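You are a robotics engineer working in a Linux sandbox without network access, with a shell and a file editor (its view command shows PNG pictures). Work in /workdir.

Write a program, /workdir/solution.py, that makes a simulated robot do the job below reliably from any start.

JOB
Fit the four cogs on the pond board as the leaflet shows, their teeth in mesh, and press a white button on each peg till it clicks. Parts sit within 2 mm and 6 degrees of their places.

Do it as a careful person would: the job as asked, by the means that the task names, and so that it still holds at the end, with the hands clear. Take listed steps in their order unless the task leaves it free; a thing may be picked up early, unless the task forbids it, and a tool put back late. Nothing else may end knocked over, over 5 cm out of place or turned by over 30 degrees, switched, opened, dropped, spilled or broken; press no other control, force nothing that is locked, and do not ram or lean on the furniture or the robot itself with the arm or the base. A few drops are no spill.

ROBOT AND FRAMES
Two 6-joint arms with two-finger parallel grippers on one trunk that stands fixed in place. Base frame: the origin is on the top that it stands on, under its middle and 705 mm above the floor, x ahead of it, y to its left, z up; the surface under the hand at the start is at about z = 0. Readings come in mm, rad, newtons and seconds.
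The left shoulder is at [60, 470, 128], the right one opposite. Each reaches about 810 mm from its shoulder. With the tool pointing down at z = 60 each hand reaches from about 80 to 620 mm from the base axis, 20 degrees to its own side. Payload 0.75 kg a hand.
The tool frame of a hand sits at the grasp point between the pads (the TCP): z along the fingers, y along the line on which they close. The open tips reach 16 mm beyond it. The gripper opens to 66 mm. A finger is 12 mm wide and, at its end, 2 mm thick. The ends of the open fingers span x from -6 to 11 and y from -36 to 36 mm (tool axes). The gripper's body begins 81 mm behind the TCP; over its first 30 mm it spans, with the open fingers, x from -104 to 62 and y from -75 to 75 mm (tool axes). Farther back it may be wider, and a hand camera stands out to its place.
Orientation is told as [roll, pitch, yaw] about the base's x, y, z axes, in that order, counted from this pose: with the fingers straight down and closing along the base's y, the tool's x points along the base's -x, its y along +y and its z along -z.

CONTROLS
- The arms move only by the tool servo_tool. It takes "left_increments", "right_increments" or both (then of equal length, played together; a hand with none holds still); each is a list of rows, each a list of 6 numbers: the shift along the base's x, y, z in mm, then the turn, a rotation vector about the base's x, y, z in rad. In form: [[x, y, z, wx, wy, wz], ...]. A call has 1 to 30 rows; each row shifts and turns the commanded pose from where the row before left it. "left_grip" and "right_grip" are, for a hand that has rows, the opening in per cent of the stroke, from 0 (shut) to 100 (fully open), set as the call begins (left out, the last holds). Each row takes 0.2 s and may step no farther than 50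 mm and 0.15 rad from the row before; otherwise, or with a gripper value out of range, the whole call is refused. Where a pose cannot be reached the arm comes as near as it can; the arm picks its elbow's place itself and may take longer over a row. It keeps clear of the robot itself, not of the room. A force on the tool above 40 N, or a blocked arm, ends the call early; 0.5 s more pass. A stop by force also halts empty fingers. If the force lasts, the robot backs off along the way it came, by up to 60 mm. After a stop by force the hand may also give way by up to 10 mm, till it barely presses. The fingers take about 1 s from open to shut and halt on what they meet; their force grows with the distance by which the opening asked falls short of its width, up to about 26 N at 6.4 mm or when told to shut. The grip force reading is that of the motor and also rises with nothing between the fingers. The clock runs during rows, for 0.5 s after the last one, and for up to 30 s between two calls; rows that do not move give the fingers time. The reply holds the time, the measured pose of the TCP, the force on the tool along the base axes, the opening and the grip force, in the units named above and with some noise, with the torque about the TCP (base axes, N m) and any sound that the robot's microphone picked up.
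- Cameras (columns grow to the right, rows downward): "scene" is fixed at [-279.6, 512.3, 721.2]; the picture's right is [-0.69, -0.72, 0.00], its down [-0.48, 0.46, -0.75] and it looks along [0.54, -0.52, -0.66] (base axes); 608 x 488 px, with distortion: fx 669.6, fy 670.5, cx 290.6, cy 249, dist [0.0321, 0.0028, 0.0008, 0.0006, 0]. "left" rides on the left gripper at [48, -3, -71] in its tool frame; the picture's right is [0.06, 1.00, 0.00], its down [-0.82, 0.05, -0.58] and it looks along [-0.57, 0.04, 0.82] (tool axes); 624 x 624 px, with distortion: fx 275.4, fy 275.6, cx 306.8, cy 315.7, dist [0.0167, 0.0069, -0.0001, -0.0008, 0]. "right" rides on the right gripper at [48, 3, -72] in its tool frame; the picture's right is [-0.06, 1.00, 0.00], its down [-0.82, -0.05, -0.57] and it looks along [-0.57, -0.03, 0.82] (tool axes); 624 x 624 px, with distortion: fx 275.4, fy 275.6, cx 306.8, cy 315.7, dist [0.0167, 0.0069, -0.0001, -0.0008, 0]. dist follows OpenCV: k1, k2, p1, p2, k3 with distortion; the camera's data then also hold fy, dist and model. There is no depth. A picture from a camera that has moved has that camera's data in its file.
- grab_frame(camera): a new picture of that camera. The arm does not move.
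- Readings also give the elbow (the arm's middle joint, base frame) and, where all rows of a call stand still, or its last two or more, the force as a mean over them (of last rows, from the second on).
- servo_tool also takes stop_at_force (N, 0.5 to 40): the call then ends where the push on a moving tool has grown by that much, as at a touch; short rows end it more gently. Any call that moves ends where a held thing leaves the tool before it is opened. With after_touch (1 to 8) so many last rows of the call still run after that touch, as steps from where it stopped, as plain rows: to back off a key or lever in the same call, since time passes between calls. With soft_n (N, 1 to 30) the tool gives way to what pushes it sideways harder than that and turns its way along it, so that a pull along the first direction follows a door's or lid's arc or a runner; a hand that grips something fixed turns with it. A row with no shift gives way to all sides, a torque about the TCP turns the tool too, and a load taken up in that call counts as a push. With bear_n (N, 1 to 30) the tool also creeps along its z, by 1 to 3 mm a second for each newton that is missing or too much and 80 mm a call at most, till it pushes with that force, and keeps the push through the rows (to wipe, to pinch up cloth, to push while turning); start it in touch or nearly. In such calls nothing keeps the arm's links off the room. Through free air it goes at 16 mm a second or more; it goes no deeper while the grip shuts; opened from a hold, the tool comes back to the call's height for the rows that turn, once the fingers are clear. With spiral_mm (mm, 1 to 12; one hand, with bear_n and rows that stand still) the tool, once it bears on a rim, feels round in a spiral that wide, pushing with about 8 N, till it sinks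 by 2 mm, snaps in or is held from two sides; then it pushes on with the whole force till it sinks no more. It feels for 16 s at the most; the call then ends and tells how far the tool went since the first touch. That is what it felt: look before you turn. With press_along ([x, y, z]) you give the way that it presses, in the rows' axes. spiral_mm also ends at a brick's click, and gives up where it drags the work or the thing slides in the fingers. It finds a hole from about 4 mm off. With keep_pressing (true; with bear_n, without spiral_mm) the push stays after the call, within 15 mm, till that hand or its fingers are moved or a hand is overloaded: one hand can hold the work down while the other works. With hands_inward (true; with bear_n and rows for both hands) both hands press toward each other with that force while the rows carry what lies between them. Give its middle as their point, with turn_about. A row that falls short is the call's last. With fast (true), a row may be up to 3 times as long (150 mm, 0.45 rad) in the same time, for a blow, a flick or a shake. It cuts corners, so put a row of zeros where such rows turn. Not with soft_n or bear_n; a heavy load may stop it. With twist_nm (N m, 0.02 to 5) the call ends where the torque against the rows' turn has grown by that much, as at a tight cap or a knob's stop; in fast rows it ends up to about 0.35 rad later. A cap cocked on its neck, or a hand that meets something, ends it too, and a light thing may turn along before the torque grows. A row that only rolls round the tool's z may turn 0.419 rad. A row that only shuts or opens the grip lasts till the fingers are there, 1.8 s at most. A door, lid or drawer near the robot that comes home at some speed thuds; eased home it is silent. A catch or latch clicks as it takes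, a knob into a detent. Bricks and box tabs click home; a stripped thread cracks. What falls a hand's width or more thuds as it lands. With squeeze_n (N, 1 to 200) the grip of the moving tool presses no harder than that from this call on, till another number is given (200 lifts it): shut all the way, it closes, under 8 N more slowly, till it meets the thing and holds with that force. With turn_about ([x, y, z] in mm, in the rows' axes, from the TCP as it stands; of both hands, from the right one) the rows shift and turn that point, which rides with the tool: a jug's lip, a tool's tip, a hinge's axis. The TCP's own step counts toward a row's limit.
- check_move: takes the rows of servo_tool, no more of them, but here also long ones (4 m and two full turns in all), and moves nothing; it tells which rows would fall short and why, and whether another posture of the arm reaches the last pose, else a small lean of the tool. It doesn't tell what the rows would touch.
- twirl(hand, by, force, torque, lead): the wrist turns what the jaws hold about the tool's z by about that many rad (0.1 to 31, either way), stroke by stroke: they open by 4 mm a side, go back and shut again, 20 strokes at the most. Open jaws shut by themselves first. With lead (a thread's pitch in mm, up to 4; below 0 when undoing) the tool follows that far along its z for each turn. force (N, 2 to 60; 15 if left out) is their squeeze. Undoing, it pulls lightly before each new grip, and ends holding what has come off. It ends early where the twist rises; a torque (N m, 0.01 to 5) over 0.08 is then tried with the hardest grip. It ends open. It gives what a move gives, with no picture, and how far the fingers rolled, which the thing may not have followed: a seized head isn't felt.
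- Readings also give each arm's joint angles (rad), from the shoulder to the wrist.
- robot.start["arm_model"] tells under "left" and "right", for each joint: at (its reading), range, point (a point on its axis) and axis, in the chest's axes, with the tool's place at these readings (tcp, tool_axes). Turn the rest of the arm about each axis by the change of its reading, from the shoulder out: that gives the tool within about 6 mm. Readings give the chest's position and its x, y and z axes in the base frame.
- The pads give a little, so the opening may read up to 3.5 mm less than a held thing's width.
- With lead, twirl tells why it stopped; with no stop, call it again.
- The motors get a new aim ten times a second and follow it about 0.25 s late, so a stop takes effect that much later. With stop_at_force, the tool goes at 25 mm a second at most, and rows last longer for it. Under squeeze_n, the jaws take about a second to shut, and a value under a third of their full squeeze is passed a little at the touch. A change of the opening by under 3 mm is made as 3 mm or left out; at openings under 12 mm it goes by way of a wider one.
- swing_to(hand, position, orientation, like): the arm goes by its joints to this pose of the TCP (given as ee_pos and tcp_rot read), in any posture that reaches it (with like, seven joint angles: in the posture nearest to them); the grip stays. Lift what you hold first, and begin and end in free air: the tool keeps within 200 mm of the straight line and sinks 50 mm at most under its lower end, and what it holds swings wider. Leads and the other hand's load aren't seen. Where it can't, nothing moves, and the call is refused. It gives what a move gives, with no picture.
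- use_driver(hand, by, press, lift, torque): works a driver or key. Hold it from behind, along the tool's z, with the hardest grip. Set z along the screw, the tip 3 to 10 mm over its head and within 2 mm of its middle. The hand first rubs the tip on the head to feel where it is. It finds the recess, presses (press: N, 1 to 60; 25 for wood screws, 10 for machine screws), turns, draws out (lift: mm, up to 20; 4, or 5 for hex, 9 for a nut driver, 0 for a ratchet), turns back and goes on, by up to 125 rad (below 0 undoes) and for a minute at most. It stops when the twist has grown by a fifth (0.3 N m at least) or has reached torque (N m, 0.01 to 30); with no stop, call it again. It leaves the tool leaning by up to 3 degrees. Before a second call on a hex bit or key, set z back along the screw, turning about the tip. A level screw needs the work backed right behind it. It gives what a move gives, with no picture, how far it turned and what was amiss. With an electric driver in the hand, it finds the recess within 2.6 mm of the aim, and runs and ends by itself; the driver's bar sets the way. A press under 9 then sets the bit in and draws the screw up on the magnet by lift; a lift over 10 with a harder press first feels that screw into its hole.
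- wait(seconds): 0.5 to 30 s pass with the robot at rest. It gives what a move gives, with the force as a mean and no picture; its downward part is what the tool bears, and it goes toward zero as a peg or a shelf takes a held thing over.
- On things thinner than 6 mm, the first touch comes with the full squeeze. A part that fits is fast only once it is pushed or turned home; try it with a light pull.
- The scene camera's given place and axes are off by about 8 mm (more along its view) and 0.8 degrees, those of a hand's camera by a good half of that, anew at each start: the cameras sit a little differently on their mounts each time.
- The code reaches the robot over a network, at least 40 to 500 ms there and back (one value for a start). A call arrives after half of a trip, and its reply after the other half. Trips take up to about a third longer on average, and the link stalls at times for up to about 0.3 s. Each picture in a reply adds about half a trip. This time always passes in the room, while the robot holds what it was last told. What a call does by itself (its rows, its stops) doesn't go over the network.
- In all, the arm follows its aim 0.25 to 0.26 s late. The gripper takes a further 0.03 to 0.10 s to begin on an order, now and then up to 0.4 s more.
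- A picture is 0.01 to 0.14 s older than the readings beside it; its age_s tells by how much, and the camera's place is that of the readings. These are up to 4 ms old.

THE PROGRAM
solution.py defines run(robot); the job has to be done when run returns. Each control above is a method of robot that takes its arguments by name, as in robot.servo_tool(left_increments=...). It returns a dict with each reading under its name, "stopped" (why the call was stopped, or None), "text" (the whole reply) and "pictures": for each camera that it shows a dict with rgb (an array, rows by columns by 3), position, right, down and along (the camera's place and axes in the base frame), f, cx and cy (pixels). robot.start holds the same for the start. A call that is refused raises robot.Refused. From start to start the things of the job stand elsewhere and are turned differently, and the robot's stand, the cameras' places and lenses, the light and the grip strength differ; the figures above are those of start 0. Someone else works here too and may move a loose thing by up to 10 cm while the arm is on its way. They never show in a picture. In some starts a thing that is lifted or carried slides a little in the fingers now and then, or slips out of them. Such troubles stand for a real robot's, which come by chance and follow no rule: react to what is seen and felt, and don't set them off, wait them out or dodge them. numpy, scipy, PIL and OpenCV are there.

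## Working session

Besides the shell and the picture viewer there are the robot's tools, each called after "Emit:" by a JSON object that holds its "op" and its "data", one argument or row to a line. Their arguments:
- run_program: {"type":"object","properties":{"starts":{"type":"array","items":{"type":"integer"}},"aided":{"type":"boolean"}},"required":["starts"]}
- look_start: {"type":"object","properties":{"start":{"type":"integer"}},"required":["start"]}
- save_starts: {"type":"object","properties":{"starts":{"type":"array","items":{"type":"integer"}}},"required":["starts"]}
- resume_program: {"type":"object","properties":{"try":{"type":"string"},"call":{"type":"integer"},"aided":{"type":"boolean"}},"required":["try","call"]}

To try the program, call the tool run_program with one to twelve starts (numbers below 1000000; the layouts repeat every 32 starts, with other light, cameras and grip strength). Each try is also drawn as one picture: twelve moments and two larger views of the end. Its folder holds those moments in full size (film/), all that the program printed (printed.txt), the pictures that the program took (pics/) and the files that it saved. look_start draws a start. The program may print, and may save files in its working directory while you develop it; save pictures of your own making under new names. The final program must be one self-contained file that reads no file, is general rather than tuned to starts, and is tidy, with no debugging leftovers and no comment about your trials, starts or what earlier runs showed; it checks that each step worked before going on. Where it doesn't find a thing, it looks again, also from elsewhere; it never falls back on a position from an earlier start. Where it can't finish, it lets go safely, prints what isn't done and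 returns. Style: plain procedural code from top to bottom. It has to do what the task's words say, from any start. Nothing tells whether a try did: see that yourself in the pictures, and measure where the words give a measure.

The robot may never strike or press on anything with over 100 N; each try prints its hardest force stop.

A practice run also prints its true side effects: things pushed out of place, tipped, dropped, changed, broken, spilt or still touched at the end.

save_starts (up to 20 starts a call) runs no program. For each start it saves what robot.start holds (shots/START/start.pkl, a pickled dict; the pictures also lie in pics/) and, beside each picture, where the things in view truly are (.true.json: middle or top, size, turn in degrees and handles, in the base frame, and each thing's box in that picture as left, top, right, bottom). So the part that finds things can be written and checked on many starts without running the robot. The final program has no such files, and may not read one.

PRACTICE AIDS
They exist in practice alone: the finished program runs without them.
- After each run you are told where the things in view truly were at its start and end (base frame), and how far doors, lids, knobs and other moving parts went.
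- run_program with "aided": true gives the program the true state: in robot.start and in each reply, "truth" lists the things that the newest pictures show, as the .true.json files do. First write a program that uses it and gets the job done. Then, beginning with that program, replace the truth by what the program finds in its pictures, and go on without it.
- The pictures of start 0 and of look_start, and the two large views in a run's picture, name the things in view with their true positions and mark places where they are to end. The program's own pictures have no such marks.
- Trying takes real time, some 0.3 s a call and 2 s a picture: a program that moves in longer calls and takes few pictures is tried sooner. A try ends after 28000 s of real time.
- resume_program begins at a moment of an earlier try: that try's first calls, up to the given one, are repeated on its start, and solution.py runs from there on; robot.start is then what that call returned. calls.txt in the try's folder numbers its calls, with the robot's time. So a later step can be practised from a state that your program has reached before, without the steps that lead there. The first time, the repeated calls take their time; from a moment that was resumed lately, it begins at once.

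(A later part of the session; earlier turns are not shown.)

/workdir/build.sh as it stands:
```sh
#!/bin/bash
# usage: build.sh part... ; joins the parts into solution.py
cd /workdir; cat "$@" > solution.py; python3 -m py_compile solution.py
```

```bash
cd /workdir; ls; wc -l src/*.py; cat mk.sh; cat src/d_main.py
```

```text
__pycache__
build.sh
dev
mk.sh
pics
runs
shots
solution.py
src
start0
view
   253 src/a_geom.py
   254 src/b_board.py
   195 src/c_parts.py
   633 src/d_main.py
   153 src/old_c_parts_015.py
   476 src/old_d_main_014.py
    26 src/x_drop.py
    47 src/x_exp1.py
    21 src/x_exp2.py
    27 src/x_exp3.py
    57 src/x_exp4.py
    99 src/x_exp5.py
    52 src/x_exp6.py
    45 src/x_exp7.py
    38 src/z_dev.py
  2376 total
#!/bin/bash
cd /workdir; ./build.sh src/a_geom.py src/b_board.py src/c_parts.py src/d_main.py "$@" src/z_dev.py


# ---------------------------------------------------------------- getting about

TRAVEL = 108.0
GRIPS = (38, 20.6), (34, 17)


class Trouble(Exception):
    """A step did not work; the part is then sought anew."""


def bearing(arm, place):
    x, y = place[:2] - arm.points[1, :2]
    return np.arctan2(y, x)


def distance(arm, place):
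    return length(place[:2] - arm.points[1, :2])


def at_height(m, height):
    return raised(m, height - m[2, 3])


def reachable(arm, m):
    return (length(m[:3, 3] - WRIST * m[:3, 2] - arm.points[1]) < REACH and distance(arm, m[:3, 3]) > 140
            and abs(wrap(heading(m) - bearing(arm, m[:3, 3]))) < 2.6)


def clears_things(arm, m):
    """Whether the gripper's body stays above the loose parts and, over the board, above the pegs."""
    corners = apply(m, GRIPPER_BODY)
    over_board = (np.abs(apply(inverse(arm.board), corners)[:, :2]) < POND + 20).all(1)
    return (corners[:, 2] > np.where(over_board, 66, 36)).all()


def within_reach(arm, m):
    """The pose, drawn toward the shoulder as far as needed."""
    inward = spin(bearing(arm, m[:3, 3])) @ [-5, 0, 0]
    while length(m[:3, 3] - WRIST * m[:3, 2] - arm.points[1]) > REACH:
        m = pose(m[:3, :3], m[:3, 3] + inward)
    return m


def travel(arm, goal, pace=30.0, grip=None):
    """Goes up, across at a safe height and down again. The wrist turns the way that keeps off its stops."""
    start, path = tool(arm), []
    if length(between(start, goal)[:2]) > 12 or length(between(start, goal)[3:]) > 0.3:
        path = [within_reach(arm, at_height(m, max(m[2, 3], TRAVEL))) for m in (start, goal)]
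        turns = [wrap(heading(m) - bearing(arm, m[:3, 3])) for m in path]
        if abs(turns[1] - turns[0]) > 1.8:
            middle = (path[0][:3, 3] + path[1][:3, 3]) / 2
            path.insert(1, within_reach(arm, hand_pose(middle, bearing(arm, middle) + np.mean(turns))))
    for m in path + [goal]:
        way = between(tool(arm), m)
        if (m is goal or length(way[:3]) > 8 or length(way[3:]) > 0.1) and move(arm, m, pace, grip)["stopped"]:
            raise Trouble("the move was stopped")


def park(arm):
    travel(arm, hand_pose([260, 0.8 * arm.points[1, 1], 190]))


def take_turn(job, arm):
    """Clears the other arm out of the way."""
    job.arm = arm
    for other in job.arms:
        if other is not arm and abs(tool(other)[1, 3]) < 330:
            park(other)


# ---------------------------------------------------------------- surveying

def survey(arm, board):
    """Looks at the board from several sides, and calibrates the arm by it."""
    views, boards = [], []
    stands = [(500, 170, 0, 0), (530, 130, -0.8, 0.1), (520, 120, 0.8, -0.1), (470, 115, 0, -0.2),
              (540, 115, 0.3, 0.15), (450, 200, -0.4, 0), (480, 150, 0.5, -0.3), (420, 230, 0, -0.1)]
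    for radius, height, yaw, pitch in 2 * stands:
        toward = bearing(arm, board[:3, 3])
        place = arm.points[1] + spin(toward) @ [min(radius, distance(arm, board[:3, 3])), 0, 0]
        travel(arm, within_reach(arm, hand_pose([*place[:2], height], yaw + toward / 2, pitch)), grip=STROKE)
        view = look(arm)
        m, agreeing = find_board(view)
        note('survey', agreeing, m[:3, 3], np.degrees(heading(m)))  #DEV
        if agreeing > 350 and m[2, 2] > 0.98:
            board = m
            views.append(view)
            boards.append(m)
            pixels = project(view, m, 0.9 * BOARD_PRINT[0] + [0, 5, 0])
            colours = sample(view.rgb, pixels[in_picture(view, pixels)][None])[0]
            arm.gains = arm.gains * balance(colours[is_pond(colours)], POND_TINT)
        if len(views) >= 5:
            if calibrate(arm, views, boards):
                return [hand_view(arm, view.picture) for view in views]
            del views[0], boards[0]
    raise Trouble("the board was not seen well enough")


def on_peg(arm, peg, height, angle=0.0):
    """The pose of a part on a peg, with its foot this high above the board."""
    return arm.board @ pose(spin(angle), [*PEGS[peg], height])


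def loose_parts(job, arm, view, kind, least):
    """The parts of this kind in the picture, but for buttons on pegs. After a trouble they may lie any way."""
    results = find_parts(view, kind, job.troubles > 0 and kind == job.kind)
    note('parts', kind, [(round(float(s), 2), m[:3, 3].round(1).tolist(), int(np.degrees(np.arccos(min(m[2, 2], 1))))) for s, m in sorted(results, key=lambda r: -r[0]) if s > 0.2])  #DEV
    pegs = [project(view, on_peg(arm, peg, 0), np.array([[0, 0, z] for z in range(0, 45, 4)])) for peg in PEGS]
    if kind == "white":
        results = [(score, m) for score, m in results
                   if np.linalg.norm(np.vstack(pegs) - project(view, m, [0, 0, 9]), axis=1).min()
                   > 2500 / length(m[:3, 3] - view.camera[:3, 3])]
    return [(score, m) for score, m in results if score > least]


def remember(job, kind, results):
    """Keeps the best sighting of each part."""
    for score, m in results:
        known = [s for s in job.sightings if s.kind == kind and length(s.place - m[:3, 3]) < 30]
        if all(s.score < score for s in known):
            forget(job, kind, m[:3, 3])
            job.sightings.append(SimpleNamespace(kind=kind, score=score, place=m[:3, 3]))


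def forget(job, kind, place):
    job.sightings = [s for s in job.sightings if s.kind != kind or length(s.place - place) >= 30]


def note_sightings(job, arm, view):
    for kind in SHAPES:
        if kind not in job.done:
            remember(job, kind, loose_parts(job, arm, view, kind, 0.35 if kind == "white" else 0.45))


def best_sighting(job, kind):
    """Where a part of this kind was seen. While none shows clearly, the hands look from one stand after another."""
    stands = [(arm, x, y, yaw) for x, y, yaw in ((270, 300, 0), (290, 120, -0.4), (270, 460, 0), (380, 240, 0),
                                                 (210, 170, -1.4), (230, 300, 1.0)) for arm in job.arms]
    for arm, x, y, yaw in stands:
        if any(s.kind == kind and s.score > 0.6 for s in job.sightings):
            break
        side = np.sign(arm.points[1, 1])
        take_turn(job, arm)
        travel(arm, within_reach(arm, hand_pose([x, side * y, 180], side * yaw)), grip=STROKE)
        note_sightings(job, arm, look(arm))
    sightings = [s for s in job.sightings if s.kind == kind]
    if not sightings:
        raise Trouble("it was not found")
    return max(sightings, key=lambda s: s.score).place


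# ---------------------------------------------------------------- picking up

def meshing_angle(angles, kind):
    """How a cog has to be turned on the board for its teeth to fall between those of the cog before it."""
    if kind in ("red", "white"):
        return 0.0
    before = list(PEGS)[list(PEGS).index(kind) - 1]
    x, y = PEGS[kind] - PEGS[before]
    toward = np.arctan2(y, x)
    return toward + np.pi + (TEETH[before] * (toward - angles[before]) - np.pi) / TEETH[kind]


def period_of(kind):
    """The turn after which a part looks the same."""
    return 2 * np.pi / (1 if kind == "red" else TEETH.get(kind, 3600))


def grasp_at(part, kind, yaw, pitch):
    """The tool's pose for taking a part by its hub or side, with the fingers' ends just clear of what is below."""
    height = (8.0 if kind == "white" else 16.5) + 4 * abs(np.sin(pitch))
    return part @ hand_pose([0, 0, height], yaw - heading(part), pitch) @ pose(place=[-3, 0, -11])


def plan_grasp(arm, kind, part, target, best_yaw):
    """A grasp's yaw and pitch, and its yaw at the target, that the arm reaches with no more lean than needed."""
    toward = bearing(arm, target[:3, 3])
    options = []
    for pitch in np.radians([0, -6, -12, -18, -24, -30, -36]):
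        for yaw in np.radians(np.arange(-150, 151, 10)):
            if kind == "red" and abs(np.sin(yaw - heading(part))) > 0.8:  # a finger would meet the crank
                continue
            grasp = grasp_at(part, kind, yaw, pitch)
            for aim in (toward / 2, toward):
                last = aim + wrap(yaw + heading(target) - heading(part) - aim, period_of(kind))
                ends = grasp, grasp_at(target, kind, last, pitch)
                if all(reachable(arm, at_height(m, TRAVEL)) for m in ends) and clears_things(arm, grasp):
                    cost = -12 * pitch + (last - toward / 2) ** 2 + 0.5 * (yaw - best_yaw) ** 2
                    options.append((cost, yaw, pitch, last))
    if not options:
        raise Trouble("it is out of reach")
    return min(options)[1:]


def choose(job, place, pegs):
    """The arm and the peg that suit a part at this place."""
    def cost(choice):
        arm, peg = choice
        to_peg = distance(arm, on_peg(arm, peg, 0)[:3, 3])
        return max(distance(arm, place), to_peg) + 0.1 * to_peg
    return min(((arm, peg) for arm in job.arms for peg in pegs), key=cost)


def nearest_part(job, arm, kind, place):
    results = loose_parts(job, arm, look(arm), kind, 0.45)
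    remember(job, kind, results)
    forget(job, kind, place)
    if not results:
        raise Trouble("the part is not where it was seen")
    part = min((m for _, m in results), key=lambda m: length(m[:2, 3] - place[:2]))
    forget(job, kind, part[:3, 3])
    return part


def grip(arm, grasp, way_in, opening, width):
    """Comes down the given way to the grasp and shuts the fingers, which should then be this far apart."""
    settle(arm, moved(grasp, np.r_[-22 * way_in, 0, 0, 0]), 1.5, 3, grip=opening)
    if settle(arm, grasp, 1.3, 1.0, pace=8)["stopped"] or length(between(tool(arm), grasp)[:3]) > 5:
        raise Trouble("the fingers met something")
    before = tool(arm)
    set_grip(arm, 0, 4)
    note('width', arm.width, between(grasp, before)[:3])  #DEV
    if abs(arm.width - width) > 2.5:
        raise Trouble("the fingers did not close on it")
    return before


def stand_up(arm, kind, part):
    """Grips a part that lies tipped over, leans it toward upright and lets it topple onto its foot.

    A button is taken by its sides, a cog by the upper edge of its disc."""
    tilt = np.arccos(part[2, 2])
    level = np.cross([0, 0, 1], part[:3, 2]) / np.sin(tilt)
    yaw = np.arctan2(-level[0], level[1])
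    if kind == "white":
        point, beyond, firsts = apply(part, [0, 0, 8]), 4, np.radians(np.arange(-10, 41, 5))
    else:
        point = apply(part, [0, 0, 4.5]) + max(2 * TEETH[kind] - 11, 13) * np.cross(part[:3, 2], level)
        yaw, beyond, firsts = yaw + np.pi / 2, 0, [tilt - np.pi / 2]
    corners, options = np.vstack(SHAPES[kind]), []
    for facing in (yaw, yaw + np.pi):
        for first in firsts:
            grasp = pose(turn(first * level), point) @ hand_pose([0, 0, 0], facing)
            grasp = grasp @ pose(place=[-4, 0, beyond - FINGER_END])
            for last in np.radians(np.arange(-40, 11, 5)):
                swing = pose(turn((last - first) * level), point) @ pose(place=-point)
                drop = apply(swing @ part, corners)[:, 2].min() - apply(part, corners)[:, 2].min()
                end = raised(swing @ grasp, 2 - drop)
                if all(reachable(arm, m) and clears_things(arm, m) for m in (grasp, end)):
                    cost = max(tilt + last - first, 0.45 if kind == "white" else 1.05) + 0.1 * (first ** 2 + last ** 2)
                    options.append((cost + 0.02 * abs(wrap(facing)), grasp, end))
    if not options:
        raise Trouble("it lies tipped over, out of reach")
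    _, grasp, end = min(options, key=lambda option: option[0])
    note('STAND UP', np.degrees(tilt), 'by', np.degrees(length(between(grasp, end)[3:])), grasp[:3, 2], end[:3, 2])  #DEV
    travel(arm, grasp @ pose(place=[0, 0, -30]))
    grip(arm, grasp, grasp[:3, 2], *((32, 17) if kind == "white" else (24, 8)))
    for goal in (raised(grasp, 20), raised(end, 20), end):
        move(arm, goal, 8)
    set_grip(arm, 40 if kind == "white" else STROKE)
    move(arm, raised(end @ pose(place=[0, 0, -25]), 15), 12)


def find_upright(job, arm, kind, place, yaw):
    """The pose of the part near this place, as seen from above. One that lies tipped over is stood up first."""
    for _ in range(4):
        for height in (TRAVEL, 82) if job.troubles else (TRAVEL,):
            stand = hand_pose([*place[:2], height], bearing(arm, place) / 2 + yaw) @ pose(place=[-10, 0, 0])
            travel(arm, within_reach(arm, stand), grip=STROKE)
            part = nearest_part(job, arm, kind, place)
            place = part[:3, 3]
        if part[2, 2] > 0.68:
            return part
        stand_up(arm, kind, part)
    raise Trouble("it cannot be stood up")


def pick(job, arm, kind, peg, place):
    """Takes the part that was seen at this place. Gives its pose in the tool's frame and the yaw for the peg."""
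    best_yaw = (0, 0, 1.1, -1.1)[job.troubles % 4]
    part = find_upright(job, arm, kind, place, best_yaw)
    for _ in range(4):
        if part[2, 2] < 0.68:
            raise Trouble("it lies tipped over")
        target = on_peg(arm, peg, 0, meshing_angle(job.angles, kind))
        yaw, pitch, last = plan_grasp(arm, kind, levelled(part, kind), target, best_yaw)
        note('plan', np.degrees([yaw, pitch, last]))  #DEV
        travel(arm, raised(grasp_at(levelled(part, kind), kind, yaw, pitch), 30), grip=STROKE)
        before, part = part, nearest_part(job, arm, kind, part[:3, 3])
        if length(between(before, part)[:2]) < 8 and length(part[:3, 2] - before[:3, 2]) < 0.35:
            break
    else:
        raise Trouble("it does not stay put")
    part = levelled(part, kind)
    arm.taken_at = grip(arm, grasp_at(part, kind, yaw, pitch), -part[:3, 2], *GRIPS[kind == "white"])
    held = inverse(arm.taken_at) @ part
    note('at grasp', [0], held[:3, 3])  #DEV
    held[1, 3] = 0
    if move(arm, moved(tool(arm), np.r_[25 * part[:3, 2], 0, 0, 0]), 8)["stopped"]:
        raise Trouble("the lift was stopped")
    return see_held(look(arm), kind, held), last


def levelled(part, kind):
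    """The pose without its tilt, unless it is that of a cog that clearly leans on something."""
    return part if kind != "white" and part[2, 2] < 0.995 else pose(spin(heading(part)), part[:3, 3])


def see_held(view, kind, *guesses):
    """Where the part sits in the fingers. A short search keeps off other things' edges, a long one follows a slide."""
    spread = (9, 9, 9, 0.003, 0.003, 0.003) if kind == "white" else (5, 5, 5, 0.1, 0.1, 0.3)
    first = view.tool @ guesses[0]
    tries = [(first, (6, 4, 2, 2)), (first @ pose(place=[0, 0, -6]), (6, 4, 2, 2))]
    tries += [(view.tool @ guess, (2, 2, 2)) for guess in guesses]
    m, share = max((fit_part(view, kind, m, reaches, spread) for m, reaches in tries),
                   key=lambda result: result[1] - 0.015 * length(between(first, result[0])[:3]))
    m = inverse(view.tool) @ m
    note('held', share, m[:3, 3], between(guesses[0], m) * [1, 1, 1, 57, 57, 57])  #DEV
    if share < 0.25:
        raise Trouble("it is not seen in the fingers")
    return m


# ---------------------------------------------------------------- putting on

def look_at_board(job, arm):
    """Takes a picture and follows the board in it. A large shift is passed on to the other arm."""
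    view, before = look(arm), arm.board
    if not track_board(arm, view):
        raise Trouble("the board is not in sight")
    if length(between(before, arm.board)[:2]) > 12:
        for other in job.arms:
            if other is not arm:
                other.board = at_height(arm.board, BOARD_TOP)
    return view


def seat_of(job, arm, view, kind, peg):
    """The pose, in the board's frame, of a part that should sit on this peg, and the share of it borne out."""
    if kind == "white":
        guesses, spread = [on_peg(arm, peg, BUTTON_SEAT)], (1, 1, 5, 0.01, 0.01, 0.01)
    else:
        guesses = [on_peg(arm, peg, WASHER, job.angles[kind] + k * np.pi / 2 / TEETH[kind]) for k in (0, -1, 1, 2)]
        spread = (1, 1, 2, 0.02, 0.02, 1)
    m, share = max((fit_part(view, kind, m, (4, 3, 2, 2), spread) for m in guesses), key=lambda result: result[1])
    m = inverse(arm.board) @ m
    note('seat', kind, share, m[:3, 3] - [*PEGS[peg], 0], np.degrees(m[:2, 2]), np.degrees(heading(m)))  #DEV
    return m, share


def is_on_peg(job, arm, view, kind, peg):
    m, share = seat_of(job, arm, view, kind, peg)
    if share < 0.4 or length(m[:2, 3] - PEGS[peg]) > 2.5 or m[2, 3] > (BUTTON_SEAT if kind == "white" else WASHER) + 3:
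        return False
    job.angles[kind] = heading(m)
    return True


def line_up(job, arm, kind, peg, held, yaw, height):
    """Brings the held part this high above the board over its peg, till a look shows that it is there.

    Gives the part's pose if its foot stood on the board, and its pose in the tool's frame."""
    period, view = period_of(kind), None
    for _ in range(5):
        angle = meshing_angle(job.angles, kind)
        angle += period * np.round(wrap(yaw - heading(on_peg(arm, peg, 0, angle) @ inverse(held))) / period)
        job.angles[kind], seat = angle, on_peg(arm, peg, 0, angle)
        goal = raised(seat, height) @ inverse(held)
        if view is not None and length(between(tool(arm), goal)[:2]) < 7:
            return seat, held
        if not reachable(arm, goal):
            break
        travel(arm, goal, pace=20 if view is not None or height > PEG_TOP + 10 else 6)
        view = look_at_board(job, arm)
        held = see_held(view, kind, held)
        if kind != "white":
            for other in job.done[-1:]:
                is_on_peg(job, arm, view, other, other)
    raise Trouble("it cannot be brought over its peg")


def put_cog(job, arm, kind, seat, held):
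    """Lowers a cog past the peg's tip, its shoulder and the other cog's teeth, and jiggles it where it catches."""
    settle(arm, raised(seat, PEG_TOP + 3) @ inverse(held), 0.9, 2)
    jiggles = [(0, 0, 0), (0, 0, 0), (1.5, 0, 0.07), (-1.5, 0, -0.07), (0, 1.5, 0.14), (0, -1.5, -0.14)]
    for height, past in ((PEG_TOP - 8, PEG_TOP - 3.5), (PEG_SHOULDER - 11, PEG_SHOULDER - 4), (WASHER - 2, WASHER + 4)):
        for x, y, angle in jiggles:
            if move(arm, seat @ pose(spin(angle), [x, y, height]) @ inverse(held), 4, touching=True)["stopped"]:
                raise Trouble("it was stopped on its way down")
            note('lag', height, (inverse(seat) @ tool(arm) @ held)[:3, 3], arm.reply[arm.name + '_ft_force'])  #DEV
            if (tool(arm) @ held)[2, 3] > seat[2, 3] + past:
                held = see_held(look(arm), kind, held)  # it may have slid in the fingers
            if (tool(arm) @ held)[2, 3] <= seat[2, 3] + past:
                break
        else:
            return False
    gap = (look_at_board(job, arm).tool @ held)[:3, 3] - on_peg(arm, kind, WASHER)[:3, 3]
    note('cog gap', gap)  #DEV
    return length(gap[:2]) < 3 and gap[2] < 4


def put_button(job, arm, peg, held):
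    """Steers a button over the peg's tip by the camera, with a push too light to tip it in the fingers."""
    free, board, behind, waits = held, arm.board, 0.0, 0
    for _ in range(24):
        view = look_at_board(job, arm)
        held = see_held(view, "white", held, free)
        tip = on_peg(arm, peg, PEG_TOP)[:3, 3]
        if (view.tool @ free)[2, 3] > tip[2] + 2:
            free = held
        foot, gap = free[:3, 3], (view.tool @ held)[:3, 3] - tip
        off, height = length(gap[:2]), max(gap[2], apply(view.tool, foot)[2] - tip[2])
        note('gap', spin(-heading(view.tool)) @ gap, height, 'behind', behind, tr(arm, tip))  #DEV
        waits += behind > 2
        if off > 8 or waits > 4 or length(between(board, arm.board)[:2]) > 2.5:
            break
        if arm.clicked or (height < -4 and off < 2) or (behind > 2 and height < -1.2 and off < 1):
            return True
        sink = 0 if behind > 2 or (off > 0.6 and -1.5 < height < 3.5) else float(np.clip(height - 2, 1.2, 3))
        before = apply(tool(arm), foot)[2]
        creep(arm, foot, np.r_[-gap[:2] * (off > 0.3), -sink])
        behind = max(behind + sink + apply(tool(arm), foot)[2] - before, 0) if height < 1.5 else 0
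    return False


def release(arm):
    """Takes the push off, opens the fingers and lifts them clear."""
    relax(arm)
    set_grip(arm, 34)
    arm.taken_at = None
    move(arm, raised(tool(arm), 35), 12)
    set_grip(arm, STROKE)


def bring(job, arm, kind, peg, place):
    """Takes the part that was seen at this place, puts it on the peg and lets go."""
    held, yaw = pick(job, arm, kind, peg, place)
    seat, held = line_up(job, arm, kind, peg, held, yaw, PEG_TOP + 22)
    for _ in range(3 if kind == "white" else 5):
        seat, held = line_up(job, arm, kind, peg, held, yaw, PEG_TOP + 6)
        job.reached_peg = True
        if put_button(job, arm, peg, held) if kind == "white" else put_cog(job, arm, kind, seat, held):
            return release(arm)
        note('RETRY')  #DEV
        relax(arm)
        move(arm, at_height(tool(arm) @ held, BOARD_TOP + PEG_TOP + 12) @ inverse(held), 6)
    raise Trouble("it does not go onto its peg")


def over_peg(arm, peg, height):
    """A pose for the empty hand this high over a peg, leaning no more than needed."""
    place = on_peg(arm, peg, height)[:3, 3]
    poses = [hand_pose(place, bearing(arm, place) * (0.5 + lean), -lean) for lean in np.radians(np.arange(0, 37, 6))]
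    return next((m for m in poses if reachable(arm, at_height(m, TRAVEL))), within_reach(arm, poses[-1]))


def inspect(job, arm, kind, peg):
    """Tells whether the part sits on its peg. What does not show at once is looked at from elsewhere."""
    for height in (None, 70, 95):
        if height or length((tool(arm) - on_peg(arm, peg, 0))[:2, 3]) > 20:
            travel(arm, over_peg(arm, peg, height or 85), grip=STROKE)
        if is_on_peg(job, arm, look_at_board(job, arm), kind, peg):
            return True
    return False


def true_up(job):
    """Looks at each cog once more, and turns back one that the fitting of the others has turned."""
    angles = {}
    for kind in PEGS:
        angles[kind] = meshing_angle(angles, kind)
        for _ in range(3):
            if not inspect(job, job.arm, kind, kind):
                raise Trouble(f"the {kind} cog is no longer on its peg")
            error = wrap(job.angles[kind] - angles[kind], period_of(kind))
            note('angle', kind, np.degrees(error))  #DEV
            if abs(error) < 0.06:
                break
            arm, _ = choose(job, on_peg(job.arm, kind, 0)[:3, 3], [kind])
            take_turn(job, arm)
            inspect(job, arm, kind, kind)
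            cog = on_peg(arm, kind, WASHER + 1, job.angles[kind])
            yaw, pitch, _ = plan_grasp(arm, kind, cog, cog, bearing(arm, cog[:3, 3]))
            travel(arm, raised(grasp_at(cog, kind, yaw, pitch), 30))
            look_at_board(job, arm)
            cog = on_peg(arm, kind, WASHER + 1, job.angles[kind])
            grip(arm, grasp_at(cog, kind, yaw, pitch), -cog[:3, 2], *GRIPS[False])
            move(arm, cog @ pose(spin(-error)) @ inverse(cog) @ tool(arm), touching=True)
            job.angles[kind] -= error
            release(arm)


# ---------------------------------------------------------------- pressing

def press(job, arm, peg, slant):
    """Presses on a button's top with the shut fingers' ends till it clicks.

    It clicks only while it stands straight, so the fingers keep their place, and rock it if that is not enough."""
    tips = np.array([min(5 + 14 * length(slant[:2, 2]), 9.5), 0, FINGER_END])
    for _ in range(4):
        top = on_peg(arm, peg, BUTTON_TOP)[:3, 3]
        travel(arm, pose(slant, top + [0, 0, 16] - slant @ tips), grip=0)
        set_grip(arm, 0)
        move(arm, pose(slant, top + [0, 0, 6] - slant @ tips), 5)
        look_at_board(job, arm)
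        top, behind = on_peg(arm, peg, BUTTON_TOP)[:3, 3], 0.0
        if length((apply(tool(arm), tips) - top)[:2]) < 7:
            break
    else:
        return
    for _ in range(20):
        gap = apply(tool(arm), tips) - top
        note('near', spin(-heading(tool(arm))) @ gap, 'behind', behind)  #DEV
        if behind > 2 or arm.clicked or gap[2] < -4:
            break
        sink = 0 if length(gap[:2]) > 0.6 and 1 < gap[2] < 3.5 else float(np.clip(gap[2] - 2, 1.2, 3))
        creep(arm, tips, np.r_[-gap[:2] * (gap[2] > 1), -sink])
        behind = max(behind + sink + apply(tool(arm), tips)[2] - top[2] - gap[2], 0) if gap[2] < 1.5 else 0
    touch = apply(tool(arm), tips)
    rocking = [radius * spin(angle)[:, 0] for radius in (0.8, 1.5) for angle in np.arange(6) * np.pi / 3]
    for push, aside in [(3.0, np.zeros(3))] * 6 + [(0.8, aside) for aside in rocking]:
        gap = apply(tool(arm), tips) - touch
        note('press', push, spin(-heading(tool(arm))) @ gap, arm.reply[arm.name + '_ft_force'])  #DEV
        if arm.clicked or length(gap) > 3.5 or creep(arm, tips, (aside - gap) * [1, 1, 0], push)["stopped"]:
            break
    relax(arm)
    move(arm, raised(tool(arm), 25), 12)
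    set_grip(arm, STROKE)


def click_home(job, arm, peg):
    """Presses the button on this peg till it has clicked."""
    slant = tool(arm)[:3, :3]
    for _ in range(3):
        if arm.clicked:
            return
        press(job, arm, peg, slant)
        note('PRESSED', arm.clicked)  #DEV
        if not inspect(job, arm, "white", peg) and not arm.clicked:
            raise Trouble("it is no longer on its peg")
    if not arm.clicked:
        raise Trouble("it does not click")


# ---------------------------------------------------------------- the job

def let_go(arm):
    """Puts back what the hand still holds, and lifts the open hand clear."""
    relax(arm)
    if arm.taken_at is not None and arm.width > 10:
        travel(arm, raised(arm.taken_at, 25))
        move(arm, raised(arm.taken_at, 1), 8)
    if arm.width < STROKE - 5:
        release(arm)
    travel(arm, within_reach(arm, hand_pose([*tool(arm)[:2, 3], 150], heading(tool(arm)))))


def install(job, kind, pegs):
    """Gets a part of this kind onto one of these pegs, and starts anew after any trouble. Gives the peg."""
    job.kind, job.reached_peg = kind, False
    for job.troubles in range(10):
        try:
            if job.troubles:
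                let_go(job.arm)
                note_sightings(job, job.arm, look(job.arm))
            if not (job.reached_peg and (job.arm.clicked or inspect(job, job.arm, kind, job.peg))):
                job.reached_peg = False
                place = best_sighting(job, kind)
                arm, job.peg = choose(job, place, pegs)
                note('=====', kind, arm.name, job.peg, 0, place)  #DEV
                take_turn(job, arm)
                arm.clicked = False
                bring(job, arm, kind, job.peg, place)
                if not inspect(job, arm, kind, job.peg):
                    raise Trouble("it does not sit on its peg")
            if kind == "white":
                click_home(job, job.arm, job.peg)
            return job.peg
        except Trouble as trouble:
            print(f"The {kind} part: {trouble}.")
    raise Trouble(f"the {kind} part could not be fitted")


def first_sight(job, robot):
    """Roughly where the board is: by the scene camera, if need be with the arms out of its way, else by a hand's."""
    picture = robot.start["pictures"]["scene"]
    for arm in [*job.arms, *job.arms]:
        board, agreeing = find_board(make_view(picture, camera_pose(picture), first_gains(picture)))
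        if agreeing > 250:
            return board
        take_turn(job, arm)
        travel(arm, within_reach(arm, hand_pose([290, 0.3 * arm.points[1, 1], 220])))
        board, agreeing = find_board(look(arm))
        if agreeing > 250:
            return board
        park(arm)
        picture = robot.grab_frame(camera="scene")["pictures"]["scene"]
    raise Trouble("the board was not found")


def run(robot):
    job = SimpleNamespace(arms=[make_arm(robot, "left"), make_arm(robot, "right")], sightings=[], done=[], angles={}, troubles=0)
    bare_pegs = list(PEGS)
    try:
        board = first_sight(job, robot)
        for arm in job.arms[::-1]:
            take_turn(job, arm)
            for view in survey(arm, board):
                note_sightings(job, arm, view)
            board = arm.board
            travel(arm, hand_pose([280, 0.55 * arm.points[1, 1], 180]))
            note_sightings(job, arm, look(arm))
        note([(s.kind, round(float(s.score), 2), s.place.round().tolist()) for s in job.sightings])  #DEV
        for kind in PEGS:
            job.done.append(install(job, kind, [kind]))
        true_up(job)
        while bare_pegs:
            bare_pegs.remove(install(job, "white", bare_pegs))
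        print("All four cogs are in mesh, and all four buttons have clicked.")
    except (Trouble, robot.Refused) as trouble:
        left = [f"the {kind} cog" for kind in PEGS if kind not in job.done]
        left += [f"the button on the {peg} cog's peg" for peg in bare_pegs]
        print(f"Stopped: {trouble}. Not done: {', '.join(left)}.")
    for arm in job.arms:
        try:
            if arm.taken_at is not None or arm.width < STROKE - 5:
                let_go(arm)
            if abs(tool(arm)[1, 3]) < 330 or tool(arm)[2, 3] < 150:
                park(arm)
        except (Trouble, robot.Refused) as trouble:
            print(f"The {arm.name} hand could not be cleared: {trouble}.")
```

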